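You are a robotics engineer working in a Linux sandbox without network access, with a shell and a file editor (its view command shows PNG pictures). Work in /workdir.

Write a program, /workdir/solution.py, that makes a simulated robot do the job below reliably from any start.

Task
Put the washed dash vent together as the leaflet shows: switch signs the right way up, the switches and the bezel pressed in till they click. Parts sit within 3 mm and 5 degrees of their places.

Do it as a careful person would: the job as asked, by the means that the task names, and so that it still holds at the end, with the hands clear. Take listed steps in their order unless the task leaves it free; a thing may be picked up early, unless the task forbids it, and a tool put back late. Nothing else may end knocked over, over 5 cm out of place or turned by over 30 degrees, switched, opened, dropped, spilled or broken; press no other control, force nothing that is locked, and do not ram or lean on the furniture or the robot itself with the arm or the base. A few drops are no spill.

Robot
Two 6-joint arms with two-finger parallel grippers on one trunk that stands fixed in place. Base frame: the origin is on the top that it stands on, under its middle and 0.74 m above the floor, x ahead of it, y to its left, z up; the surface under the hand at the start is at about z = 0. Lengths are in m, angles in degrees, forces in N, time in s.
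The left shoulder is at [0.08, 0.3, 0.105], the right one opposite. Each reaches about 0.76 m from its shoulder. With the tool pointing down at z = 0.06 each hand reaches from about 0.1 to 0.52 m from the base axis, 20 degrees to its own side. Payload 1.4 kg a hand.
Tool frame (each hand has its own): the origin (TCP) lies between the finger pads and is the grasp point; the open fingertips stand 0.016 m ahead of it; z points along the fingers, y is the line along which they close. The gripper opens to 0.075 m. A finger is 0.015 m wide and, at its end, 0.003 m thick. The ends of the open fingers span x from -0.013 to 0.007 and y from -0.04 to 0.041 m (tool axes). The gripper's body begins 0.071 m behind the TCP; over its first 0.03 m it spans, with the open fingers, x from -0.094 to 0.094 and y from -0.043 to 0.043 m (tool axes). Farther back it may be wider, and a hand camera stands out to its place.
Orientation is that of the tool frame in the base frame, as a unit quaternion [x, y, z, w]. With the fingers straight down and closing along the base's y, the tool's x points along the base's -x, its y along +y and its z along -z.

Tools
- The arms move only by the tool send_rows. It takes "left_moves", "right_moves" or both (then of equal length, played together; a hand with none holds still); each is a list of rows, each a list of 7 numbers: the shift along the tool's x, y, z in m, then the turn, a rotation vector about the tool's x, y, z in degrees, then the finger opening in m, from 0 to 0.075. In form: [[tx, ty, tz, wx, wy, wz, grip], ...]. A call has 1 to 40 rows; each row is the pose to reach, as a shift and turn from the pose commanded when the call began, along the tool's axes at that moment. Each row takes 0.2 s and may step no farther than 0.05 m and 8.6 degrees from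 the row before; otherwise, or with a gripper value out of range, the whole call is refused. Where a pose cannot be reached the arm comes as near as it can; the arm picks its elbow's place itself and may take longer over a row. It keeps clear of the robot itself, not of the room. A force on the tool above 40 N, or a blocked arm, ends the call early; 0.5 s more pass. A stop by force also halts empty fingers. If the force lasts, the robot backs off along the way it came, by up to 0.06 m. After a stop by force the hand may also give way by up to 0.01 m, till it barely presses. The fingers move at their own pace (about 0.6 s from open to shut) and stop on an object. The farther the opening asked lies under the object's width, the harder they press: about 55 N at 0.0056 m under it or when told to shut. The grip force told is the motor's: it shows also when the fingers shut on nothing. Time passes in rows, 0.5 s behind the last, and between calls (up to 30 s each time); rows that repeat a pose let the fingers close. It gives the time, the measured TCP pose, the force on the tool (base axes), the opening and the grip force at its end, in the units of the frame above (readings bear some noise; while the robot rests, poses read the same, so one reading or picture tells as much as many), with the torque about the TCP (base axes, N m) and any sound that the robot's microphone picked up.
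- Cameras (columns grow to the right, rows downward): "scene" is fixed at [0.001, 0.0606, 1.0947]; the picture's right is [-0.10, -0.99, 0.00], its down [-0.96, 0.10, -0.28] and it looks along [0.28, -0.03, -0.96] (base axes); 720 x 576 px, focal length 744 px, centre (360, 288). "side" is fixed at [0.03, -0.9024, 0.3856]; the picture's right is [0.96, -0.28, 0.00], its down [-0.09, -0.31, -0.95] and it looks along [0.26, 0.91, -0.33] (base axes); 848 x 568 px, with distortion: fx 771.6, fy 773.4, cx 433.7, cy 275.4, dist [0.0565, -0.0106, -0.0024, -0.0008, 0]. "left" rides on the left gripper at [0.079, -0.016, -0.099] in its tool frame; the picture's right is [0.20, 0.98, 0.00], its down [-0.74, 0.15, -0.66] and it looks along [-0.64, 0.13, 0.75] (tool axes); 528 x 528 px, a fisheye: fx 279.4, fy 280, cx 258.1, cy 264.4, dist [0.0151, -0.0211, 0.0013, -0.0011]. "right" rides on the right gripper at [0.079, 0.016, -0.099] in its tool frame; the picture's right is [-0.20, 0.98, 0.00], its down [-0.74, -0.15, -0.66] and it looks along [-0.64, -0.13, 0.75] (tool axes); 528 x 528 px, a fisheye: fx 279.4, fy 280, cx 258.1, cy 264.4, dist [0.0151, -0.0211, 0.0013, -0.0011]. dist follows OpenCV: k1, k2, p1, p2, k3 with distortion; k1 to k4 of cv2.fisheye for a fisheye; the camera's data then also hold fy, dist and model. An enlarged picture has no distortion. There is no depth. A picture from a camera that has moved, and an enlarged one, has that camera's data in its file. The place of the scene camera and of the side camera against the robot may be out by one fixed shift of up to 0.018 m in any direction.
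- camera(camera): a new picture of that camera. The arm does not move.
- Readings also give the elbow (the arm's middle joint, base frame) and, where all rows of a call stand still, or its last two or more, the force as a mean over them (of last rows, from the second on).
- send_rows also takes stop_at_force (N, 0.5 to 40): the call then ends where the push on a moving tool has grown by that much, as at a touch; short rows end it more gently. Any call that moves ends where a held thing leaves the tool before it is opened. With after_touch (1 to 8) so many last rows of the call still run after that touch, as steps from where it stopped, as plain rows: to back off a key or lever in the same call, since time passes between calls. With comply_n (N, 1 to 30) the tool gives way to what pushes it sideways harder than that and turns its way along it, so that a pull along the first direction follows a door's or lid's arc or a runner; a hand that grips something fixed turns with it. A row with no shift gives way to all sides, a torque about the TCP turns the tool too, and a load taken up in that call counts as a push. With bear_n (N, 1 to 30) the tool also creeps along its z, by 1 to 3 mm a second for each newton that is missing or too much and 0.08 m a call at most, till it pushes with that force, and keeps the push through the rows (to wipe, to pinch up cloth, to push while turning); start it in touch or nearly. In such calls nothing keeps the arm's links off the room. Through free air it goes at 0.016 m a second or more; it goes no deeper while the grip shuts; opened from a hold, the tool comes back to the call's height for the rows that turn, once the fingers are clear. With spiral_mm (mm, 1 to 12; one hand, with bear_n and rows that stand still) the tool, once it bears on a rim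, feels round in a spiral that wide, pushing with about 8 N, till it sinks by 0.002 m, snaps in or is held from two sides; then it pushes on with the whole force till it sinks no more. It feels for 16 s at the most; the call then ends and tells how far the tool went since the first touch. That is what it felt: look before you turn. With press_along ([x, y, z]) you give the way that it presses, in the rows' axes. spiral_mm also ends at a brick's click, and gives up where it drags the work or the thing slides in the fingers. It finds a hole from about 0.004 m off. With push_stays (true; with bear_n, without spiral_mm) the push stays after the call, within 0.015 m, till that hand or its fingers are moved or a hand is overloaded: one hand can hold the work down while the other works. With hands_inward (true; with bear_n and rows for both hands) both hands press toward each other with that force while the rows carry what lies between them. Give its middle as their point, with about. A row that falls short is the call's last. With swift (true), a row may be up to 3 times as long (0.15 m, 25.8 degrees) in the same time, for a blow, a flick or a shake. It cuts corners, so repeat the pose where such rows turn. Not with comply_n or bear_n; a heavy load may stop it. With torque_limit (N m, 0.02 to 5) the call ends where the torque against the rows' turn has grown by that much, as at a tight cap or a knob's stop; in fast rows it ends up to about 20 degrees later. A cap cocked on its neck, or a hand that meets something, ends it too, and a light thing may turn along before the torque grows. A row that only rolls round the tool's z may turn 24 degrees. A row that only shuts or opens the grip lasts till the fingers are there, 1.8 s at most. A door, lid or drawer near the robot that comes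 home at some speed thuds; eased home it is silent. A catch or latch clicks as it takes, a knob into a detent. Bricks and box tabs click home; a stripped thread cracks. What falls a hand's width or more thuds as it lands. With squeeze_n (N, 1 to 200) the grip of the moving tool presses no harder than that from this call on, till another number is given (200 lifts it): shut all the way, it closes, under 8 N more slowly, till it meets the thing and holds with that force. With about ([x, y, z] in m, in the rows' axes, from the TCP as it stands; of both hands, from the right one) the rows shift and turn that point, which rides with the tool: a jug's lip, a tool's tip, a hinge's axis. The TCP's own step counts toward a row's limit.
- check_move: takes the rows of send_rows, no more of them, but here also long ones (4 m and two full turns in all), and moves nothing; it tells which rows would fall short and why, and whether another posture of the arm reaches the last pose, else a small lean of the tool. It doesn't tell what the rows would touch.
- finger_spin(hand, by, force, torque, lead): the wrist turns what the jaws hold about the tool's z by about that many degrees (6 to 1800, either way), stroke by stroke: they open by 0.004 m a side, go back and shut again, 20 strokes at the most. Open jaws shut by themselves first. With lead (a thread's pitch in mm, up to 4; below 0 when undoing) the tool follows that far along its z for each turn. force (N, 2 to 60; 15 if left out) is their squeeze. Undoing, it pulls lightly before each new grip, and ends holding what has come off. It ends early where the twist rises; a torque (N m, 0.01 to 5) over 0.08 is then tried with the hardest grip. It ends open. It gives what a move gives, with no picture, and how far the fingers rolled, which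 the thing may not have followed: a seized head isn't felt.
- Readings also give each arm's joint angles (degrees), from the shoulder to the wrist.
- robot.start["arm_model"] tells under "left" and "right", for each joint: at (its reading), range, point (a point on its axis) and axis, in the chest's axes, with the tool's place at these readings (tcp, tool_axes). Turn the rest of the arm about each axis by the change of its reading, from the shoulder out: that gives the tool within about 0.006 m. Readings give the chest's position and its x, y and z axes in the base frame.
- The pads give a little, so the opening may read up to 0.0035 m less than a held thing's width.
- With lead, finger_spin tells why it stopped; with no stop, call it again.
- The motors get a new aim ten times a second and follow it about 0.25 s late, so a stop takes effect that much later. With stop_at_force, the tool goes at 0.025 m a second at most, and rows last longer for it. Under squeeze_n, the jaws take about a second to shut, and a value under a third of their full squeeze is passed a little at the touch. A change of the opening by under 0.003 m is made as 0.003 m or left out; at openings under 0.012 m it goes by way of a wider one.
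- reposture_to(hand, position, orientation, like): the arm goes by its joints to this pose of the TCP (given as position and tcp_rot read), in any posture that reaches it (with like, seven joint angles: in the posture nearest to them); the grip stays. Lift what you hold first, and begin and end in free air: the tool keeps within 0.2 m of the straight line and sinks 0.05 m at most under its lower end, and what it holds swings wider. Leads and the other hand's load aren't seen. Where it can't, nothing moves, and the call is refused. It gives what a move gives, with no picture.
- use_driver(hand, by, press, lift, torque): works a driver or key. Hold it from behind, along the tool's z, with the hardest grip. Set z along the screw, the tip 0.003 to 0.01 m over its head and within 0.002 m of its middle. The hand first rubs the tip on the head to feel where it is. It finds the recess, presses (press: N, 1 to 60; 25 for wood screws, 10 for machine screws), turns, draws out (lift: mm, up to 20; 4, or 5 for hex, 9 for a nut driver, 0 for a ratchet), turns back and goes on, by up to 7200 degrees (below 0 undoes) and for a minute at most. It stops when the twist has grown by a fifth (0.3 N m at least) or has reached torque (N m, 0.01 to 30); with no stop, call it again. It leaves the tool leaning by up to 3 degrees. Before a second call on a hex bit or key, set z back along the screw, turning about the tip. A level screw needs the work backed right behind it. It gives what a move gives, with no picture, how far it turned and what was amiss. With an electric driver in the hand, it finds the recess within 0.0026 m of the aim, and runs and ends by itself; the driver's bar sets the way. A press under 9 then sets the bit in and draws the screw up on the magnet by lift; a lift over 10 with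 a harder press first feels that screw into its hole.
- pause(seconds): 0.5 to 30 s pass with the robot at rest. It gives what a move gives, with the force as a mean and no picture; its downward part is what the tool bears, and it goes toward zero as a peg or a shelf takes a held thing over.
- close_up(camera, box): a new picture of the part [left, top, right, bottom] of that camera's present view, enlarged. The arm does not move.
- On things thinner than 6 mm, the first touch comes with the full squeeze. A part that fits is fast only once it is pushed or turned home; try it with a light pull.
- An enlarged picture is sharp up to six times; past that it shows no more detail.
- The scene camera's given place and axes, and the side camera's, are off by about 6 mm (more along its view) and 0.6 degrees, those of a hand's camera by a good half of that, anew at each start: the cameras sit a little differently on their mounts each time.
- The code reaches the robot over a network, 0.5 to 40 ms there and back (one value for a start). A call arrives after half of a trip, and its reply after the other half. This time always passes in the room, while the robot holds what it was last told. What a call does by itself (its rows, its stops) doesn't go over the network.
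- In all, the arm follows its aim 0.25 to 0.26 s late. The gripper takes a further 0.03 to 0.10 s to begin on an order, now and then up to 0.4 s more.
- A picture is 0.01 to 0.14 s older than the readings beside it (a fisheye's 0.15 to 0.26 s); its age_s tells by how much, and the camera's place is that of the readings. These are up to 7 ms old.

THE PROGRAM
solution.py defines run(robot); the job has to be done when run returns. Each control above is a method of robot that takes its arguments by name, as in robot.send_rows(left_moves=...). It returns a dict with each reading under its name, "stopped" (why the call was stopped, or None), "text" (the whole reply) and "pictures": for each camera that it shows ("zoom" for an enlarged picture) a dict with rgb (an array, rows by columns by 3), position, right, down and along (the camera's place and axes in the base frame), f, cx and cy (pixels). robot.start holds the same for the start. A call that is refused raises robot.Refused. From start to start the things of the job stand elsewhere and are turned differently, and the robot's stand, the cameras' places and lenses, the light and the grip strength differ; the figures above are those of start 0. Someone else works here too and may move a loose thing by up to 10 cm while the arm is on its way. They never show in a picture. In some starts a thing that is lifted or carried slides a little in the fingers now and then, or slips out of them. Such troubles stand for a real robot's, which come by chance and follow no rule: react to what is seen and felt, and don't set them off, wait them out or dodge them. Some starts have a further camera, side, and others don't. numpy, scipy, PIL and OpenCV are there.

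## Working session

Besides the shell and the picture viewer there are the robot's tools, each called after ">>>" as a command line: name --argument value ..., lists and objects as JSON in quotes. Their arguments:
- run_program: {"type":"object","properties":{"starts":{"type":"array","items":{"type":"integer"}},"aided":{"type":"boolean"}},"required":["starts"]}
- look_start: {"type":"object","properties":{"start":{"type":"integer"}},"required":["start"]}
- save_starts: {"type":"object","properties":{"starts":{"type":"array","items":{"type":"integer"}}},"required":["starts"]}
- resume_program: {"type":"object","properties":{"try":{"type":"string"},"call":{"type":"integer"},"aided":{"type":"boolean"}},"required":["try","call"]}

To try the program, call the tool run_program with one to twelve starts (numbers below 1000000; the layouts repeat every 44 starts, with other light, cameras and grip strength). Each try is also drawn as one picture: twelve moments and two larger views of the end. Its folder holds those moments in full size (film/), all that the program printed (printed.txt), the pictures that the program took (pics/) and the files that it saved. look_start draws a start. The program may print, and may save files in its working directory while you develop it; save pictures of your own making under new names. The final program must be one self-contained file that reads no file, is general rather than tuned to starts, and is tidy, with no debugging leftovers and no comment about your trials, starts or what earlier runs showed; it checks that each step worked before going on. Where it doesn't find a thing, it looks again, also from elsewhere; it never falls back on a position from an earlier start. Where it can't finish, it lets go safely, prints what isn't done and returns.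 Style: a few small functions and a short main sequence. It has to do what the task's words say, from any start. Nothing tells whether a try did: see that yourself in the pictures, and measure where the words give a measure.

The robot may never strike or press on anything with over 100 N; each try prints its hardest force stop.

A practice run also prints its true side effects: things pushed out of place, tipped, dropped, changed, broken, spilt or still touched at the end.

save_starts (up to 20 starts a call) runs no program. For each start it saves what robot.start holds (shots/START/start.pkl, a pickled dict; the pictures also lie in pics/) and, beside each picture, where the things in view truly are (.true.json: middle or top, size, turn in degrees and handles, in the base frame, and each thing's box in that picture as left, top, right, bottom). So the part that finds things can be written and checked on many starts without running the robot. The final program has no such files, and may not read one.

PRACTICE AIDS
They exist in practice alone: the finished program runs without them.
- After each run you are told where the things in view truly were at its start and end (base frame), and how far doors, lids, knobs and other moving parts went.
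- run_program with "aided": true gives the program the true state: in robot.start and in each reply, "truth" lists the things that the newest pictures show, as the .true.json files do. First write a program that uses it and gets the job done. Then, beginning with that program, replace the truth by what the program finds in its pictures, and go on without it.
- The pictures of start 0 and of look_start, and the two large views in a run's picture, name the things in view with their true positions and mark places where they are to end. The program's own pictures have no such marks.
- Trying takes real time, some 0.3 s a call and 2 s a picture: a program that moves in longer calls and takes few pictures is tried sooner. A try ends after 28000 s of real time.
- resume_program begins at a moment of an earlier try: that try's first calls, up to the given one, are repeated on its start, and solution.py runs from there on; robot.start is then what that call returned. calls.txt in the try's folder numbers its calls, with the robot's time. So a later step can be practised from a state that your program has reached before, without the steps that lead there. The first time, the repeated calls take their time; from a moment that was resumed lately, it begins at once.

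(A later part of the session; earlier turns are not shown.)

```bash
cd /workdir && ls && wc -l src/*.py && cat src/a_math.py src/b_shape.py
```

```text
base0.py
build.py
cal1.pkl
cal2.pkl
dev.py
lib.py
mont.py
par_fix.pkl
pics
runs
shots
solution.py
src
src_old1
start0
sw.pkl
t1.py
t10.py
t11.py
t12.py
t13.py
t14.py
t15.py
t16.py
t17.py
t18.py
t2.py
t20.py
t21.py
t22.py
t3.py
t4.py
t5.py
t6.py
t7.py
t8.py
t9.py
v
x_cal.py
x_common.py
x_fr.py
x_g.py
x_s.py
x_turn.py
x_v1.py
x_v2.py
x_v3.py
   73 src/a_math.py
  116 src/b_shape.py
  179 src/c_parts.py
  162 src/d_vision.py
   65 src/e_kin.py
  170 src/f_arm.py
   70 src/g_ground.py
  151 src/h_plan.py
  986 total
"""Assembles the dash vent as its leaflet shows.

Lengths are in mm and angles in degrees; a pose is a 4 x 4 matrix. Parts are found by fitting their
edges in pictures. The hand cameras guide every grasp and every placing, and check each result.
"""
import functools
import itertools

import cv2
import numpy as np
from numpy.linalg import inv, norm
from scipy.spatial import ConvexHull
from scipy.spatial.transform import Rotation


# ---------------------------------------------------------------- poses

def pose(origin=(0, 0, 0), axes=np.eye(3)):
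    result = np.zeros(np.broadcast_shapes(np.shape(origin)[:-1], np.shape(axes)[:-2]) + (4, 4))
    result[..., :3, :3], result[..., :3, 3], result[..., 3, 3] = axes, origin, 1
    return result


def rotation(vectors):
    """The matrices of rotation vectors."""
    return Rotation.from_rotvec(np.radians(vectors).reshape(-1, 3)).as_matrix().reshape(np.shape(vectors) + (3,))


def shift(x=0.0, y=0.0, z=0.0):
    return pose((x, y, z))


def turn(x=0.0, y=0.0, z=0.0):
    return pose(axes=rotation((x, y, z)))


def twist(steps):
    """The poses of shifts with rotation vectors."""
    steps = np.asarray(steps, float)
    return pose(steps[..., :3], rotation(steps[..., 3:]))


def gap(start, end):
    """The shift and rotation vector from one pose to another, in the axes of the first."""
    step = inv(start) @ end
    turned = Rotation.from_matrix(step[..., :3, :3].reshape(-1, 3, 3)).as_rotvec(degrees=True)
    return np.concatenate([step[..., :3, 3], turned.reshape(step.shape[:-2] + (3,))], axis=-1)


def place(frame, points):
    """Where points of a frame lie; with many frames, all the points for each of them."""
    origin = frame[:3, 3] if frame.ndim == 2 else frame[..., None, :3, 3]
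    return np.asarray(points, float) @ np.swapaxes(frame[..., :3, :3], -1, -2) + origin


def heading(frame):
    return np.degrees(np.arctan2(frame[1, 0], frame[0, 0]))


def unit(vectors):
    return vectors / (norm(vectors, axis=-1, keepdims=True) + 1e-12)


def carry(frame):
    """The matrix that tells a small shift and turn in the axes of this pose."""
    back = frame[:3, :3].T
    lever = np.radians(np.cross(np.eye(3), frame[:3, 3])).T
    return np.block([[back, back @ lever], [np.zeros((3, 3)), back]])


def spread(*sizes):
    """The covariance of independent errors of these sizes."""
    return np.diag(np.square(np.array(sizes, float)))

# ---------------------------------------------------------------- shapes

class Block:
    """A convex solid."""

    def __init__(self, corners):
        hull = ConvexHull(corners)
        self.corners = hull.points[hull.vertices]
        self.planes = np.unique(hull.equations.round(5), axis=0)
        self.edges, self.rings = [], []
        for face, (simplex, others) in enumerate(zip(hull.simplices, hull.neighbors)):
            for skipped, other in enumerate(others):
                one, two = hull.equations[face, :3], hull.equations[other, :3]
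                if other > face and one @ two < 0.9999:
                    self.edges.append((*hull.points[np.delete(simplex, skipped)], one, two))

    def depth(self, points):
        return -(points @ self.planes[:, :3].T + self.planes[:, 3]).max(axis=1)

    def hides(self, points, eye):
        start = points @ self.planes[:, :3].T + self.planes[:, 3] + 0.05
        slope = (eye - points) @ self.planes[:, :3].T + 1e-9
        crossing = -start / slope
        enter = np.where(slope < 0, crossing, 0).max(axis=1)
        return np.maximum(enter, 0) < np.where(slope > 0, crossing, 1).min(axis=1)


class Plate:
    """A flat top with holes, seen from above. Outlines are lists of (x, y)."""

    def __init__(self, outline, holes, top, bottom):
        self.top, self.bottom, self.low = top, bottom, np.min(outline, axis=0) - 1
        self.corners = np.array([(x, y, z) for x, y in outline for z in (top, bottom)])
        self.solid = np.zeros(self.cell(np.max(outline, axis=0) + 1)[::-1], np.uint8)
        self.rings = [np.c_[ring, np.full(len(ring), top)] for ring in [outline] + holes]
        self.edges, up = [], np.array([0, 0, 1.0])
        for number, ring in enumerate([outline] + holes):
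            cv2.fillPoly(self.solid, [self.cell(np.array(ring))], int(number == 0))
            self.edges += [(np.r_[a, top], np.r_[b, top], up, up) for a, b in zip(ring, np.roll(ring, -1, axis=0))]

    def cell(self, points):
        return np.round((points - self.low) * 4).astype(np.int32)

    def covers(self, points):
        column, row = np.clip(self.cell(points[:, :2]), 0, np.array(self.solid.shape[::-1]) - 1).T
        return self.solid[row, column] > 0

    def depth(self, points):
        return np.full(len(points), -1.0)

    def hides(self, points, eye):
        part = (self.top - points[:, 2]) / (eye[2] - points[:, 2] + 1e-9)
        return (points[:, 2] < self.top - 0.05) & self.covers(points + part[:, None] * (eye - points))


class Shape:
    """Solids, with points spaced along their edges."""

    def __init__(self, *solids, spacing=1.0):
        self.solids, rows = solids, []
        self.corners = np.vstack([solid.corners for solid in solids])
        for solid in solids:
            for start, end, one, two in solid.edges:
                count = max(1, round(norm(end - start) / spacing))
                points = start + np.outer((np.arange(count) + 0.5) / count, end - start)
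                for other in solids:
                    if other is not solid:
                        points = points[other.depth(points) < -0.02]
                rows += [np.r_[point, unit(end - start), one, two] for point in points]
        self.points, self.along, self.one, self.two = np.hsplit(np.array(rows).reshape(-1, 12), 4)
        self.sharp = (self.one * self.two).sum(axis=1) < 0.95
        self.sharp |= (self.one == self.two).all(axis=1)

    def hides(self, points, eye):
        return np.any([solid.hides(points, eye) for solid in self.solids], axis=0)

    def showing(self, eye):
        """Which edge points show from that place."""
        sight = unit(eye - self.points)
        one, two = (sight * self.one).sum(axis=1) > 0.02, (sight * self.two).sum(axis=1) > 0.02
        seen = np.flatnonzero((one ^ two) | (one & two & self.sharp))
        return seen[~self.hides(self.points[seen], eye)]


def box(x, y, z):
    """Corners of a box; a side is given by its two ends or, about zero, by its length."""
    return np.array(list(itertools.product(*[(-s / 2, s / 2) if np.isscalar(s) else s for s in (x, y, z)])), float)


def oblong(x, y, size_x, size_y, radius=0.0):
    arc = np.radians(np.linspace(0, 90, 5 if radius else 1))
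    ring = []
    for quarter, (sign_x, sign_y) in enumerate(((1, 1), (-1, 1), (-1, -1), (1, -1))):
        middle = np.array([x + sign_x * (size_x / 2 - radius), y + sign_y * (size_y / 2 - radius)])
        ring += [middle + radius * np.array([np.cos(a), np.sin(a)]) for a in arc + quarter * np.pi / 2]
    return ring


def circle(x, y, radius, sides=12):
    return [np.array([x + radius * np.cos(a), y + radius * np.sin(a)]) for a in np.arange(sides) * 2 * np.pi / sides]


def notched(x, y, size_x, size_y, notches_x, depth_x, notches_y, depth_y, width):
    """An oblong with notches that run out along x (at the given y) and along y (at the given x)."""
    ring = []
    for sign in (1, -1):
        for half, other, notches, depth, order in ((size_x / 2, size_y / 2, notches_x, depth_x, 1),
                                                   (size_y / 2, size_x / 2, notches_y, depth_y, -1)):
            side = [(half, -other)]
            for at in notches:
                side += [(half, at - width / 2), (half + depth, at - width / 2),
                         (half + depth, at + width / 2), (half, at + width / 2)]
            ring += [np.array([x, y]) + sign * np.array((a, b) if order == 1 else (-b, a)) for a, b in side]
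    return ring
```

```bash
cd /workdir && cat src/c_parts.py
```

```text
# ---------------------------------------------------------------- the vent
# The work frame lies on the table under the housing's middle, with y along the housing.

TOP, RACK_TOP = 68.0, 12.0


def unseen(corners):
    block = Block(corners)
    block.edges = []
    return block


def housing_top():
    holes = [oblong(x, 0, 18, 22) for x in (-27, 0, 27)]
    for side in (1, -1):
        holes += [notched(0, side * 67, 76, 86, (-19, 19), 8, (-23, 0, 23), 7, 4.6),
                  notched(0, side * 131, 34, 11, (), 0, (0,), 5, 5.6),
                  circle(36, side * 131, 3.35), circle(-36, side * 131, 3.35)]
    return Plate(oblong(0, 0, 100, 294, 6), holes, TOP, 0)


def racks():
    pockets = [oblong(165, y, 19, 23) for y in (-327, -275, -223)] + [oblong(115, y, 26, 10.4) for y in (-300, -250)]
    return [Plate(oblong(60, 275, 210, 116, 3), [oblong(x, 275, 5.4, 85.2) for x in (44, 108)], RACK_TOP, 0),
            Plate(oblong(69.8, -275, 244.4, 160, 3), pockets, RACK_TOP, 0)]


HOUSING = Shape(housing_top(), spacing=1.5)
RACKS = Shape(*racks(), spacing=2)
FIXTURES = Shape(*HOUSING.solids, *RACKS.solids, Plate(oblong(0, 0, 116, 339.6, 2), [], 7, 0),
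                 unseen(box(99, 293, (0, TOP - 0.3))), unseen(box(50, 335, (0, 27))), spacing=2)

WALL = Shape(unseen(box((500, 540), 1800, (0, 1000))))
TRUNK = Shape(*(unseen([(x, y, z) for x, y in circle(0, at, radius) for z in (0, top)]) for at, radius, top in ((0, 52, 50), (0, 40, 110))),
              unseen(box((-300, 12), 44, (0, 1000))), *(unseen(box((10, 110), (at - 50, at + 50), (0, 150))) for at in (300, -300)),
              *(unseen(box((24, 96), (at - 100, at + 100), (0, 2))) for at in (300, -300)))
LEAFLET = Shape(Plate(oblong(150, 0, 300, 423), [], 0, -3), spacing=4)
LEAFLET_LEAN = 60
LEAFLET_STAND = Shape(*(unseen(box((x - 3, 200), 425, (0, 12 + min(x + 10, 150) * 1.74))) for x in range(0, 150, 10)))


def bevelled(x, y, low, high, bevel):
    sizes = np.array([x, y, high - low]) - 2 * bevel * (1 - np.eye(3))
    return Block(np.vstack([box(*size) for size in sizes]) + (0, 0, (low + high) / 2))


def vane(length, height, span, *knob):
    """A vane along x, with its origin on the middle of its upper edge and a tab at each end."""
    return Shape(bevelled(length, 4, -height, 0, 0.9), Block(box(span, 3.6, (-12, -4))), *knob)


def drum(radius, length, sides):
    return Block([(x, y, z) for y in (-length / 2, length / 2) for x, z in circle(0, 0, radius, sides)])


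def bezel():
    holes = [oblong(0, 0, 79.6, 27.5)]
    for side in (1, -1):
        holes += [oblong(0, side * 67, 73.4, 87.9), oblong(0, side * 131, 30.2, 12.6)]
    return Shape(Plate(oblong(0, 0, 110, 302, 8), holes, 0, -17), spacing=2)


def switch(*sign):
    """A switch, with its origin on its cap and x up its sign. Each outline of the sign is given by its left half."""
    outlines = [half + [(x, -y) for x, y in half[::-1] if y] for half in sign]
    return Shape(Block(np.vstack([box(24, 26, (-12, -1.5)), box(22, 24, (-12, 0))])), Block(box(17.2, 21.2, (-28, -11))),
                 *(Plate(outline, [], 0.05, 0) for outline in outlines), spacing=0.8)


SHORT_VANE = vane(75, 23, 90)
LONG_VANE = vane(83.6, 25, 98)
SLIDER_VANE = Shape(bevelled(21.6, 8, -7.5, 6.5, 1.1), *LONG_VANE.solids)
WHEEL = Shape(drum(14.8, 9, 24), drum(2.4, 19, 12), spacing=0.8)
HAZARD = switch([(8.3, 0), (-7.35, 9.5)], [(2.95, 0), (-4.8, 5.1)])
DEMISTER = switch([(7.4, 5.85), (-2.45, 9.4), (-2.45, 4.45), (2.9, 4.45), (2.9, 2.45), (-2.45, 2.45), (-2.45, 1), (2.9, 1)],
                  [(-3.1, 1), (-8.1, 1)])
LOCK = switch([(8, 0), (7.3, 2), (5.3, 3.5), (2.6, 4.05), (1.7, 4.05), (1.7, 6.2), (-7.75, 6.2)],
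              [(6.5, 0), (5.9, 1.3), (4.3, 2.25), (1.7, 2.5)])
BEZEL = bezel()


# ---------------------------------------------------------------- the hand, in its tool frame

PINCH = 11.0    # parts are gripped this far ahead of the TCP, 5 mm short of the fingertips


def fingers(opening):
    """Both fingers, as blocks between sections (z, x from, x to, inner face, outer face)."""
    sections = (16, -4.8, 6.1, 0, 2.9), (-11.4, -25.5, 6.3, 0, 7.5), (-50, -61.7, 8, 3.2, 22.1)
    return [np.vstack([box((x0, x1), side * (opening / 2 + np.array([inner, outer])), (z, z))
                       for z, x0, x1, inner, outer in pair]) for side in (1, -1) for pair in zip(sections, sections[1:])]


def palm(opening):
    return box((-94, 14), 2 * max(45, opening / 2 + 28), (-95, -50))


def hand_body(opening):
    """The gripper's slide, its motor, the camera and the camera's stalk."""
    return [palm(opening), box((-76, -12), 62, (-175, -95)), box((74, 106), 66, (-126, -95)), box((-12, 80), 40, (-135, -108))]


@functools.cache
def hand_points(opening):
    """Points along the edges of the fingers, and of the rest of the hand."""
    return [np.vstack([np.vstack([corners, Shape(Block(corners), spacing=spacing).points]) for corners in blocks])
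            for blocks, spacing in ((fingers(opening), 6), (hand_body(opening), 25))]


# ---------------------------------------------------------------- the kinds of parts

GRIP = np.dtype([("pose", float, (4, 4)), ("width", float), ("price", float), ("seats", bool)])
FROM_ABOVE, ALL_ROUND = range(-50, 51, 10), range(0, 360, 10)
FROM_BOTH_FACES = [*range(-40, 41, 10), *range(140, 221, 10)]


def grips(at, across, width, pitches, short=0.0, price=0.0, seats=False):
    """Poses of the tool that close along a part's axis, on a point or that far short of it. Some can seat the part."""
    axis = {"x": turn(z=90), "y": np.eye(4), "z": turn(x=90)}[across]
    return np.array([(shift(*at) @ axis @ turn(y=180 + pitch) @ turn(z=flip) @ shift(z=-PINCH - short), width, price, seats)
                     for pitch in pitches for flip in (0, 180)], GRIP)


def resting(shape, tilt):
    """The pose of a shape that lies on the table, so tilted, with its middle over the origin."""
    corners = place(tilt, shape.corners)
    return shift(*-(corners.max(axis=0) + corners.min(axis=0))[:2] / 2, -corners[:, 2].min()) @ tilt


class Kind:
    """What is known of a kind of part.

    tint bounds its first solid's colour against the table's: brightness, red over green, green over blue.
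    tilts are the ways it can lie, homes its places in the racks, and twins the turns that leave it as it is.
    """

    def __init__(self, name, shape, tint, tilts, homes, twins, *grip_sets):
        self.name, self.shape, self.tint, self.homes = name, shape, np.array(tint), homes
        self.rests, self.twins = np.array([resting(shape, tilt) for tilt in tilts]), np.array(twins)
        self.grips = np.concatenate(grip_sets)


def vane_kind(name, shape, tint, lying, homes, height, *grip_sets):
    edge_grips = [grips((x, 0, -height / 2), "z", height, FROM_BOTH_FACES, 3, 0.5) for x in (-28, 28)]
    end_grips = [grips((x, 0, -5.5), "y", 4, FROM_ABOVE, price=1.5) for x in (-28, 28)]
    return Kind(name, shape, tint, [turn(x=lying), turn()], homes, EITHER_WAY, *grip_sets, *edge_grips, *end_grips)


def switch_kind(name, shape, tint, pocket):
    tilts = [turn(), turn(x=76), turn(x=-76), turn(y=76), turn(y=-76), turn(x=180)]
    return Kind(name, shape, tint, tilts, [shift(165, pocket, 30)], [turn()],
                grips((0, 0, -4.5), "y", 26, FROM_ABOVE, seats=True), grips((0, 0, -5.5), "y", 26, range(60, 301, 10)),
                grips((0, 0, -5.5), "x", 24, ALL_ROUND), grips((0, 0, -22), "x", 17.2, range(130, 231, 10), price=0.5))


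EITHER_WAY = [turn(), turn(z=180)]
DARK, PALE = ((-1.9, -0.12, -0.14), (-0.6, 0.12, 0.1)), ((-0.5, -0.07, -0.1), (0.6, 0.07, 0.07))
BLADE_GRIPS = grips((0, 0, -5.5), "y", 4, FROM_ABOVE, seats=True)
SHORT = vane_kind("short vane", SHORT_VANE, DARK, 90, [shift(x, -275, 27) @ turn(z=90) for x in (-30, 2, 34, 66)], 23, BLADE_GRIPS)
LONG = vane_kind("long vane", LONG_VANE, PALE, 90, [shift(x, 275, 29) @ turn(z=90) for x in (-20, 12, 76, 140)], 25, BLADE_GRIPS)
SLIDER = vane_kind("slider vane", SLIDER_VANE, ((-1.1, -0.7, -0.9), (0.1, -0.12, -0.25)), 83,
                   [shift(x, 275, 29) @ turn(z=90) for x in (44, 108)], 25,
                   grips((0, 0, 0), "y", 8, FROM_ABOVE, seats=True), grips((0, 0, -9.25), "z", 31.5, FROM_BOTH_FACES, 2, 1))
THUMBWHEEL = Kind("thumbwheel", WHEEL, PALE, [turn(), turn(x=62)], [shift(115, y, 19) for y in (-300, -250)],
                  [turn(y=roll) @ way for roll in ALL_ROUND for way in EITHER_WAY],
                  grips((0, 0, 0), "y", 9, ALL_ROUND, 9.5, seats=True), grips((0, 0, 0), "x", 29.6, ALL_ROUND, price=1))
HAZARD_SWITCH = switch_kind("hazard switch", HAZARD, ((-1.5, 0.75, -0.4), (-0.1, 1.9, 0.08)), -275)
DEMISTER_SWITCH = switch_kind("demister switch", DEMISTER, ((-1.1, 0.1, 0.66), (0, 0.42, 2.4)), -327)
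LOCK_SWITCH = switch_kind("lock switch", LOCK, DARK, -223)
FRONT = Kind("bezel", BEZEL, ((-1.3, 0.3, 0), (-0.1, 0.8, 0.45)), [turn()], [], EITHER_WAY,
             grips((0, 0, 0), "y", 46, range(-40, 41, 10), seats=True))


class Part:
    """A part, and where it was last seen."""

    def __init__(self, kind, frame):
        self.kind, self.shape, self.frame, self.seated = kind, kind.shape, frame, False
```

```bash
cd /workdir && cat src/d_vision.py src/e_kin.py
```

```text
# ---------------------------------------------------------------- pictures and edge fitting

class Picture:
    """A picture with its lens. pose is the camera's, as the robot tells it."""

    def __init__(self, data):
        self.rgb = np.ascontiguousarray(data["rgb"][:, :, :3])
        self.pose = pose(np.array(data["position"]) * 1000, Rotation.from_matrix(
            np.array([data["right"], data["down"], data["along"]]).T).as_matrix())
        self.focal = np.array([data["f"], data.get("fy", data["f"])])
        self.centre = np.array([data["cx"], data["cy"]]) - 0.5
        self.size = np.array(self.rgb.shape[1::-1])
        self.fisheye = list(data["dist"]) if data.get("model") == "fisheye" else None
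        self.tones = cv2.GaussianBlur(self.rgb.astype(np.float32) + 25, (0, 0), 0.7)
        self.blocked = np.zeros(self.rgb.shape[:2], np.uint8)

    def project(self, points):
        """Pixels of points that are given in the camera's frame."""
        across, depth = points[..., :2], points[..., 2:]
        if self.fisheye is None:
            return self.centre + self.focal * across / np.maximum(depth, 1.0)
        radius = norm(across, axis=-1, keepdims=True) + 1e-9
        angle = np.arctan2(radius, depth)
        bent = angle * (1 + sum(k * angle ** (2 * i + 2) for i, k in enumerate(self.fisheye)))
        return self.centre + self.focal * across * bent / radius

    def inside(self, pixels, margin=3):
        within = ((pixels > margin) & (pixels < self.size - 1 - margin)).all(axis=-1)
        if self.fisheye is not None:
            within &= norm(pixels - self.centre, axis=-1) < self.focal[0] * 1.05
        column, row = np.moveaxis(np.clip(pixels, 0, self.size - 1).astype(int), -1, 0)
        return within & (self.blocked[row, column] == 0)

    def block(self, corners, margin):
        """Marks the pixels that a convex body hides; its corners are in the camera's frame, the margin in mm."""
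        parts = np.linspace(0, 1, 6)[:, None, None, None]
        points = (corners[:, None] * parts + corners[None] * (1 - parts)).reshape(-1, 3)
        outline = cv2.convexHull(np.clip(self.project(points), -5000, 5000).round().astype(np.int32))
        cv2.fillConvexPoly(self.blocked, outline, 1)
        cv2.polylines(self.blocked, [outline], True, 1, int(2 * margin * self.focal[0] / norm(corners.mean(axis=0))) + 3)

    def sample(self, pixels, image=None):
        pixels = pixels.astype(np.float32)
        return cv2.remap(self.tones if image is None else image, pixels[..., 0], pixels[..., 1],
                         cv2.INTER_LINEAR, borderMode=cv2.BORDER_REPLICATE)

    def edges_of(self, shape, frame, others=(), most=500):
        """Those edge points of a shape that show, with their pixels and the normals there.

        frame is the shape's pose in the camera's frame; others are (shape, frame) that may hide it.
        """
        seen = shape.showing(inv(frame)[:3, 3])
        points = place(frame, shape.points[seen])
        pixels = self.project(points)
        along = self.project(points + shape.along[seen] @ frame[:3, :3].T * 0.1) - pixels
        keep = self.inside(pixels) & (points[:, 2] > 10) & (norm(along, axis=1) > 0.02 * self.focal[0] / norm(points, axis=1))
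        for other, other_frame in others:
            back = inv(other_frame)
            keep[keep] = ~other.hides(place(back, points[keep]), back[:3, 3])
        keep = np.flatnonzero(keep)
        keep = keep[np.linspace(0, len(keep) - 1, min(most, len(keep))).astype(int)]
        return seen[keep], pixels[keep], unit(along[keep])[:, ::-1] * (1, -1)

    def crossings(self, pixels, normals, reach):
        """Offsets and strengths (0 to 1) of the picture's edges along each normal."""
        steps = np.arange(-reach - 2, reach + 3)
        line = pixels[:, None] + steps[None, :, None] * normals[:, None]
        beside = (normals[:, ::-1] * (1, -1))[:, None] * 1.2
        tones = self.sample(line) + self.sample(line + beside) + self.sample(line - beside)
        slope = norm(tones[:, 2:] - tones[:, :-2], axis=2) / 2
        before, here, after = slope[:, :-2], slope[:, 1:-1], slope[:, 2:]
        peak = (here > before) & (here >= after)
        offsets = steps[2:-2] + 0.5 * (before - after) / np.where(peak, before - 2 * here + after, -1)
        contrast = here / norm(tones[:, 2:-2], axis=2)
        return offsets, np.where(peak, contrast ** 2 / (contrast ** 2 + 0.015 ** 2), 0)


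def enlarged(robot, camera, wide, points):
    """A new picture of that part of a camera's view which holds these points of its frame."""
    pixels = np.clip(wide.project(points), 0, wide.size)
    share = np.clip(((pixels.max(axis=0) - pixels.min(axis=0)) / wide.size).max(), 1 / 6, 0.62 if wide.fisheye else 1)
    size = share * wide.size
    corner = np.clip((pixels.max(axis=0) + pixels.min(axis=0) - size) / 2, 0, wide.size - size)
    return Picture(robot.close_up(camera=camera, box=[int(v) for v in (*corner, *(corner + size))])["pictures"]["zoom"])


class Fit:
    """A shape's pose in the camera's frame, the share of its edges that were found, and how sure it is."""

    def __init__(self, frame, support=0.0, count=0, knowledge=np.zeros((6, 6))):
        self.frame, self.support, self.count, self.knowledge = frame, support, count, knowledge


def fit_edges(picture, shape, guess, doubt, others=(), reaches=(8, 4, 2), start=None):
    """Moves a shape from its guessed pose until its edges lie on those of the picture.

    doubt is the covariance of the guess, as shifts and turns in the shape's axes.
    """
    prior, frame = inv(doubt), guess if start is None else start
    for reach in reaches:
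        seen, pixels, normals = picture.edges_of(shape, frame, others)
        if len(seen) < 12:
            return Fit(frame)
        offsets, strengths = picture.crossings(pixels, normals, reach + 1)
        nudged = picture.project(place(frame @ twist(0.01 * np.eye(6)), shape.points[seen]))
        moved = ((nudged - pixels) * normals).sum(axis=2).T / 0.01
        off, step = gap(guess, frame), np.zeros(6)
        for width in np.geomspace(reach * 0.6, max(reach * 0.2, 0.6), 6):
            errors = offsets - (moved @ step)[:, None]
            votes = strengths * np.exp(-0.5 * (errors / width) ** 2)
            best = np.arange(len(votes)), votes.argmax(axis=1)
            weights = votes[best] / (width ** 2 * max(1.0, len(seen) / 25))
            knowledge = moved.T @ (moved * weights[:, None])
            step += np.linalg.solve(knowledge + prior, moved.T @ (weights * errors[best]) - prior @ (off + step))
        frame = frame @ twist(step)
    support = (strengths * np.exp(-0.5 * errors ** 2)).max(axis=1).mean()
    return Fit(frame, support, len(seen), knowledge)


def edge_maps(picture, scale):
    """For eight directions, how strong an edge of the shrunk picture is at or beside each pixel."""
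    if scale not in picture.__dict__.setdefault("maps", {}):
        small = cv2.resize(np.log(picture.tones), None, fx=1 / scale, fy=1 / scale, interpolation=cv2.INTER_AREA)
        across, down = (cv2.Sobel(small, cv2.CV_32F, *order) / 8 for order in ((1, 0), (0, 1)))
        whole = (across ** 2 + down ** 2).mean(axis=2) + 1e-9
        maps = []
        for angle in np.arange(8) * np.pi / 8:
            part = ((across * np.cos(angle) + down * np.sin(angle)) ** 2).mean(axis=2)
            strength = (part / whole) ** 3 * part / (part + 0.02 ** 2)
            maps.append(cv2.GaussianBlur(strength, (0, 0), 0.8) - 0.5 * cv2.GaussianBlur(strength, (0, 0), 4))
        picture.maps[scale] = np.array(maps, np.float32)
    return picture.maps[scale]


def slide_over(picture, shape, guess, reach, others, scale):
    """Slides a shape's edges over the picture by up to reach pixels; gives the best (score, pose) pairs."""
    seen, pixels, normals = picture.edges_of(shape, guess, others, most=160)
    if len(seen) < 12:
        return []
    span = int(np.ceil(reach / scale))
    maps = np.pad(edge_maps(picture, scale), ((0, 0), (span + 1, span + 1), (span + 1, span + 1)))
    directions = np.round(np.arctan2(normals[:, 1], normals[:, 0]) / np.pi * 8).astype(int) % 8
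    scores = sum(maps[direction, row + 1:row + 2 * span + 2, column + 1:column + 2 * span + 2] for direction, (column, row)
                 in zip(directions, np.round((pixels + 0.5) / scale - 0.5).astype(int))) / len(seen)
    rows, columns = np.nonzero(scores == cv2.dilate(scores, np.ones((5, 5))))
    middle, found = place(guess, shape.points[seen].mean(axis=0)), []
    slope = np.array([picture.project(middle + step) - picture.project(middle) for step in np.eye(3)[:2]]).T
    for best in np.argsort(-scores[rows, columns])[:3]:
        moved = np.linalg.solve(slope, (np.array([columns[best], rows[best]]) - span) * scale)
        found.append((scores[rows[best], columns[best]], shift(*moved) @ guess))
    return found


def search_edges(picture, shape, guesses, reach, doubt, others=(), scale=3, tries=4):
    """The best fit of a shape near any of the guessed poses, which may be off by reach pixels."""
    found = [(score, frame, guess) for guess in guesses
             for score, frame in slide_over(picture, shape, guess, reach, others, scale)]
    found.sort(key=lambda item: -item[0])
    fits = [fit_edges(picture, shape, guess, doubt, others, (3 * scale, 2 * scale, 3, 2), frame)
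            for _, frame, guess in found[:tries]]
    return max(fits, key=lambda fit: fit.support, default=Fit(guesses[0]))

# ---------------------------------------------------------------- kinematics

class Chain:
    """An arm: a swing about the upright, three joints that bend it in a plane, and a wrist of two.

    Its methods take one posture or many. Points and axes are kept as they lie with all joints at zero.
    """

    def __init__(self, model, chest):
        self.used = [i for i, (low, high) in enumerate(model["range"]) if high > low]
        at, self.limits, points, axes = (np.array(model[key], float)[self.used] for key in ("at", "range", "point", "axis"))
        self.points, self.axes = place(chest, points * 1000), unit(axes @ chest[:3, :3].T)
        links = self.links(-at)
        self.tool = links[5] @ chest @ pose(np.array(model["tcp"]) * 1000, rotation(
            Rotation.from_matrix(np.array(model["tool_axes"]).T).as_rotvec(degrees=True)))
        self.points, self.axes = self.hinges(links)
        self.points[4], self.axes = self.points[5], self.axes.round()
        self.points[:, 1] = self.points[0, 1]

    def links(self, joints):
        """How each link has moved from where it is with all joints at zero."""
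        turned = rotation(joints[..., None] * self.axes)
        links = pose(self.points - (turned @ self.points[..., None])[..., 0], turned)
        for i in range(1, 6):
            links[..., i, :, :] = links[..., i - 1, :, :] @ links[..., i, :, :]
        return links

    def hinges(self, links):
        """A point on each joint's axis, and that axis."""
        points, axes = ((links[..., :3, :3] @ vectors[..., None])[..., 0] for vectors in (self.points, self.axes))
        return points + links[..., :3, 3], axes

    def forward(self, joints):
        return self.links(joints)[..., 5, :, :] @ self.tool

    def solve(self, goals):
        """The joint angles for poses of the tool; where one is too far, the elbow is beyond its end."""
        last = goals @ inv(self.tool)
        wrist = last[..., :3, :3] @ self.points[5] + last[..., :3, 3] - self.points[0]
        swing = np.degrees(np.arctan2(wrist[..., 1], wrist[..., 0]))
        rest, side = rotation(swing[..., None] * (0, 0, -1)) @ last[..., :3, :3], self.axes[4, 0]
        pitch = np.arctan2(side * rest[..., 0, 1], side * rest[..., 2, 1])
        shoulder, upper, fore, hand = np.diff(self.points[:5] @ (1j, 0, 1))
        reach = wrist[..., 2] + 1j * norm(wrist[..., :2], axis=-1) - shoulder - hand * np.exp(1j * pitch)
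        cosine = (abs(reach) ** 2 - abs(upper) ** 2 - abs(fore) ** 2) / (2 * abs(upper * fore))
        elbow = np.where(cosine < 0.99, np.arccos(np.clip(cosine, -1, 1)) - np.angle(fore / upper), -1)
        lean = np.angle(reach / (upper + fore * np.exp(1j * elbow)))
        joints = np.degrees([np.radians(swing) * self.axes[0, 2], lean, elbow, pitch - lean - elbow,
                             np.arccos(np.clip(rest[..., 1, 1], -1, 1)),
                             np.arctan2(side * rest[..., 1, 0], -side * rest[..., 1, 2])])
        return (np.moveaxis(joints, 0, -1) + 180) % 360 - 180

    def room(self, joints):
        """How far the joints are from their ends."""
        return np.minimum(joints - self.limits[:, 0], self.limits[:, 1] - joints).min(axis=-1)

    def loads(self, joints):
        """The torque of the arm's own weight on each joint, in N m."""
        links = self.links(joints)
        points, axes = self.hinges(links)
        hand = (links[..., 5, :, :] @ self.tool @ (0, 0, -110, 1))[..., :3]
        centres = np.stack([points[..., 1:3, :].mean(axis=-2), points[..., 2:4, :].mean(axis=-2), points[..., 4, :], hand], axis=-2)
        levers = np.cross(centres[..., None, :, :] - points[..., None, :], axes[..., None, :])[..., 2]
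        return (levers * (np.array([1, 2, 3, 5]) >= np.arange(6)[:, None])) @ (1.5, 1.0, 0.5, 0.9) * 0.00981
```

```bash
cd /workdir && cat src/f_arm.py src/g_ground.py
```

```text
# ---------------------------------------------------------------- an arm

BAND = np.array([0.33, 0.65, 0.68, 0.45, 0.33, 0.42])       # how far friction lets each joint rest from its aim
SHAKE = np.array([0.6, 1.0, -1.1, 0.8, 0.5, 0.8])           # a swing that frees each joint
PLAY = np.array([0.35, 0.1, 0.1, 0.1, 0.2, 0.2])            # the share of that lag that the link adds to its motor's
LOCAL = np.array([0.15, 0.12, 0.15, 0.2, 0.2, 0.25])        # joint errors that hold only near one posture
BALLS = np.array([55, 45, 45, 60, 40, 40, 45, 40, 45, 45, 75, 35, 25, 35])


class Setback(Exception):
    """A step did not come out as it should."""


class Arm:
    """One arm. It learns how its true poses in the work frame differ from its readings.

    errors holds the base's and the tool's offsets, the joints' offsets, their give under weight, and local errors.
    """

    def __init__(self, robot, side):
        start = robot.start
        self.robot, self.side, self.load, self.hold = robot, side, None, None
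        self.chain = Chain(start["arm_model"][side],
                           pose(np.array(start["chest position"]) * 1000, np.array(start["chest axes"]).T))
        self.read(start)
        self.aim, self.grip, self.base = self.joints.copy(), 75.0, np.eye(4)
        self.wide = Picture(start["pictures"][side])
        self.mount = inv(self.chain.forward(self.joints)) @ self.wide.pose
        self.mount[:3, 3] = 79, np.copysign(16.3, self.mount[1, 3]), -99.8
        self.errors = np.r_[np.zeros(18), 0, 0.05, 0.1, 0.8, 0.6, 0, np.zeros(6)]
        self.doubt = spread(20, 20, 4, 0.6, 0.6, 1, 2, 2, 2, 0.4, 0.4, 0.4, 1, 1, 1, 1.5, 1.5, 2.5,
                            0.01, 0.1, 0.15, 0.3, 0.3, 0.01, *LOCAL)

    def read(self, reply):
        joints = np.array(reply[self.side + "_joint angles"])[self.chain.used]
        told = pose(np.array(reply[self.side + "_position"]) * 1000,
                    Rotation.from_quat(reply[self.side + "_tcp_rot"]).as_matrix())
        tool = self.chain.forward(joints)
        slopes = gap(tool, self.chain.forward(joints + 0.01 * np.eye(6))) / 0.01
        self.joints = joints + np.linalg.solve(slopes @ slopes.T + 1.5 * np.eye(6), slopes @ gap(tool, told))
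        self.opening, self.reply = reply[self.side + "_opening"] * 1000, reply
        self.force = np.array(reply.get(self.side + "_mean force", reply[self.side + "_ft_force"]))

    def bend(self, joints, errors):
        return errors[..., 12:18] + errors[..., 18:24] * self.chain.loads(joints) + errors[..., 24:]

    def tool_at(self, joints, errors=None):
        errors = self.errors if errors is None else errors
        chain = self.chain.forward(joints + self.bend(joints, errors))
        return twist(errors[..., :6]) @ self.base @ chain @ twist(errors[..., 6:12])

    def tool(self, errors=None):
        return self.tool_at(self.joints - PLAY * np.clip(self.aim - self.joints, -2 * BAND, 2 * BAND), errors)

    def eye(self):
        return self.tool() @ self.mount

    def solve(self, goals):
        """The joint readings at which the tool truly has these poses."""
        joints = self.chain.solve(inv(self.stand()) @ goals @ inv(twist(self.errors[6:12])))
        return joints - self.bend(joints - self.bend(joints, self.errors), self.errors)

    def stand(self):
        """The base's pose in the work frame."""
        return twist(self.errors[:6]) @ self.base

    def balls(self, joints):
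        """Centres of balls that cover the arm and its hand, of the sizes in BALLS."""
        shoulder, elbow, bend, wrist = np.moveaxis(self.chain.hinges(self.chain.links(joints))[0][..., 1:5, :], -2, 0)
        motor = (self.chain.links(joints)[..., 3, :, :] @ np.r_[self.chain.points[4] - (45, 0, 0), 1])[..., :3]
        bones = np.stack([*np.linspace(shoulder, elbow, 4), *np.linspace(elbow, bend, 4)[1:], wrist, motor], axis=-2)
        hand = place(self.tool_at(joints), [(-45, 0, -125), (-40, 0, -65), (-10, 0, -10), (40, 0, -120), (90, 0, -110)])
        return np.concatenate([place(self.stand(), bones), hand], axis=-2)

    def eye_slopes(self):
        """How the work frame, as the camera sees it, moves with each of the errors."""
        nudged = self.tool(self.errors + 0.01 * np.eye(len(self.errors))) @ self.mount
        return gap(inv(self.eye()), inv(nudged)).T / 0.01

    def doubt_at(self, frame):
        """The covariance of where the camera should see a pose of the work frame."""
        slopes = carry(frame) @ self.eye_slopes()
        return slopes @ self.doubt @ slopes.T

    def learn(self, fit):
        """Takes in a fit of the fixtures."""
        slopes = self.eye_slopes()
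        self.doubt = inv(inv(self.doubt) + slopes.T @ fit.knowledge @ slopes)
        self.errors = self.errors + self.doubt @ slopes.T @ fit.knowledge @ gap(inv(self.eye()), fit.frame)

    def look(self, points=None, masked=True):
        """A picture of the hand's camera: the whole view, or enlarged round these points of the work frame."""
        if points is None:
            picture = Picture(self.robot.camera(camera=self.side)["pictures"][self.side])
        else:
            picture = enlarged(self.robot, self.side, self.wide, place(inv(self.eye()), points))
        for corners in fingers(self.opening) + [palm(self.opening)] if masked else ():
            picture.block(place(inv(self.mount), corners), 0.8)
        return picture

    def find_mount(self):
        """Finds where the camera sits on the hand, from where it sees the fingers."""
        outline = Shape(*map(Block, fingers(self.opening)))
        outline.sharp[:] = False
        outline.one[outline.points[:, 2] < -49] = outline.two[outline.points[:, 2] < -49] = 0
        picture = self.look(place(self.tool(), box(10, self.opening + 30, (-40, 25))), masked=False)
        doubt = carry(inv(self.mount)) @ spread(3, 3, 3, 0.25, 0.25, 0.25) @ carry(inv(self.mount)).T
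        fit = search_edges(picture, outline, [inv(self.mount)], 45, doubt, scale=2, tries=3)
        if fit.support > 0.6:
            self.mount = inv(fit.frame)
        return fit.support > 0.6

    def rows(self, path):
        steps = gap(self.chain.forward(self.aim), self.chain.forward(np.array(path))) / (1000, 1000, 1000, 1, 1, 1)
        return [[*step, self.grip / 1000] for step in steps.tolist()]

    def send(self, path, **options):
        """Runs the aim through these joint angles and tells why it stopped, if it did."""
        before = self.joints
        for first in range(0, len(path), 40):
            piece = path[first:first + 40]
            self.read(self.robot.send_rows(**{self.side + "_moves": self.rows(piece)}, **options))
            self.aim = self.joints.copy() if self.reply["stopped"] else np.array(piece[-1])
            if self.reply["stopped"]:
                break
        kept = np.exp(-0.01 - norm(self.joints - before) / 60)
        scale = np.r_[np.ones(24), np.full(6, kept)]
        self.errors, self.doubt = self.errors * scale, self.doubt * np.outer(scale, scale)
        self.doubt[24:, 24:] += np.diag(LOCAL ** 2 * (1 - kept ** 2))
        return self.reply["stopped"]

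    def spaced(self, stops, longest=42.0):
        """Joint angles that lead through the stops, in steps of the tool of up to that many mm."""
        path = []
        for start, stop in zip(stops, stops[1:]):
            tools = self.chain.forward(np.linspace(start, stop, 7))
            steps = 6 * gap(tools[:-1], tools[1:])
            count = int(np.maximum(norm(steps[:, :3], axis=1), 5.6 * norm(steps[:, 3:], axis=1)).max() / longest) + 1
            path += list(np.linspace(start, stop, count + 1)[1:])

    def travel(self, stops, longest=42.0):
        stopped = self.send(self.spaced([self.aim, *stops], longest))
        self.aim = np.clip(self.aim, self.joints - 1.5 * BAND, self.joints + 1.5 * BAND)
        if stopped:
            raise Setback(f"the {self.side} arm was stopped: {stopped}")

    def set_grip(self, opening, **options):
        self.grip = float(np.clip(opening, 0, 75))
        self.send([self.aim], **options)

    def glide(self, goal, step=6.0, **options):
        """Goes straight to a pose, with each joint's aim ahead by what its friction takes."""
        way = gap(self.tool(), goal)
        count = int(max(norm(way[:3]), 2 * norm(way[3:])) / step) + 1
        path = self.solve(self.tool() @ twist(np.outer(np.arange(1, count + 1) / count, way)))
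        if self.chain.room(path).min() < 0.3:
            raise Setback(f"the {self.side} arm is at the end of its reach")
        lead = BAND * np.clip((path - self.joints) / 0.25, -1, 1)
        return self.send(self.spaced([self.aim, *(path + lead)]), **options)

    def settle(self, goal):
        """Comes to rest at a near pose with a dying swing, which friction can't hold short of it."""
        swing = self.solve(goal) + np.outer(np.r_[np.linspace(1.3, 0.3, 12) * (-1) ** np.arange(12), 0], SHAKE)
        for _ in range(2):
            self.send(self.spaced([self.aim, *swing]))
            self.aim = self.joints.copy()
            if np.abs(gap(goal, self.tool())).max() < 1.5:
                break

# ---------------------------------------------------------------- keeping clear

MARGIN = 14     # a hand on its way stays this far from everything
PARKED = np.array([-140, 30, 60, 60, 90, 0.0])


class Ground:
    """The height of what stands on the table, in cells of 1 mm."""

    LOW, SIZE = np.array([-450, -900]), np.array([1000, 1800])

    def __init__(self, items):
        self.heights, self.widened = np.zeros(self.SIZE[::-1], np.int16), {}
        solids = [(solid, frame, place(frame, solid.corners)) for shape, frame in items for solid in shape.solids]
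        for solid, frame, corners in sorted(solids, key=lambda item: item[2][:, 2].max()):
            rings = [self.cell(place(frame, ring)) for ring in solid.rings] or [cv2.convexHull(self.cell(corners))]
            cv2.fillPoly(self.heights, rings, int(round(corners[:, 2].max())))

    def cell(self, points):
        return np.clip(np.round(points[..., :2] - self.LOW), 0, self.SIZE - 1).astype(np.int32)

    def clearance(self, points, beside):
        """How far each set of points is above all that is within that many mm beside it."""
        if beside not in self.widened:
            disc = cv2.getStructuringElement(cv2.MORPH_ELLIPSE if beside < 15 else cv2.MORPH_RECT, (2 * beside + 1,) * 2)
            self.widened[beside] = cv2.dilate(self.heights, disc)
        column, row = np.moveaxis(self.cell(points), -1, 0)
        return (points[..., 2] - self.widened[beside][row, column]).min(axis=-1)


def arm_clear(arm, ground, joints):
    """Whether the forearm and the wrist keep off the ground."""
    return ground.clearance(arm.balls(joints)[..., 4:9, :], 50) > 50


def apart(balls, other_balls):
    """How far two arms are from each other."""
    return (norm(balls[..., :, None, :] - other_balls[..., None, :, :], axis=-1) - BALLS - BALLS[:, None]).min(axis=(-1, -2))


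def bulk(arm):
    """Points of the hand and of what it holds, in the tool's frame."""
    carried = [place(inv(arm.hold["pose"]), arm.load.shape.points[::4])] if arm.load else []
    return np.vstack(hand_points(round(max(arm.opening, arm.grip))) + carried)


def route(arm, other, ground, goal):
    """The shortest free way to a posture, by way of raised postures at either end."""
    points, other_balls = bulk(arm), other.balls(other.joints)

    def free(start, end):
        joints = np.linspace(start, end, int(np.abs(end - start).max() / 1.5) + 2)
        return (arm.chain.room(joints).min() > 0 and ground.clearance(place(arm.tool_at(joints), points), MARGIN).min() > MARGIN - 2
                and arm_clear(arm, ground, joints).all() and apart(arm.balls(joints), other_balls).min() > 0)

    def raised(joints):
        lifted = arm.solve(pose([(0, 0, z) for z in (25, 50, 90, 140)]) @ arm.tool_at(joints))
        leaned = joints + np.outer((6, 12, 20, 30), (0, -1, 0, 0, 0, 0))
        folded = np.array([(joints[0] - swing, -15, 85, pitch, 90, joints[5]) for swing in (0, 30) for pitch in (40, 70)])
        stops = [[stop] for stop in (*lifted, *leaned, *folded) if free(joints, stop)]
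        return [[]] + stops + [way + [stop] for way in stops[:3] for stop in folded if free(way[0], stop)]

    if free(arm.joints, goal):
        return [goal]
    ways = [([arm.joints] + first, last[::-1] + [goal]) for first, last in itertools.product(raised(arm.joints), raised(goal))]
    for first, last in sorted(ways, key=lambda way: norm(np.diff(way[0] + way[1], axis=0), axis=1).sum()):
        if free(first[-1], last[0]):
            return [stop for stop in first[1:] + last for _ in range(2)][:-1]
    raise Setback(f"the {arm.side} arm finds no free way")
```

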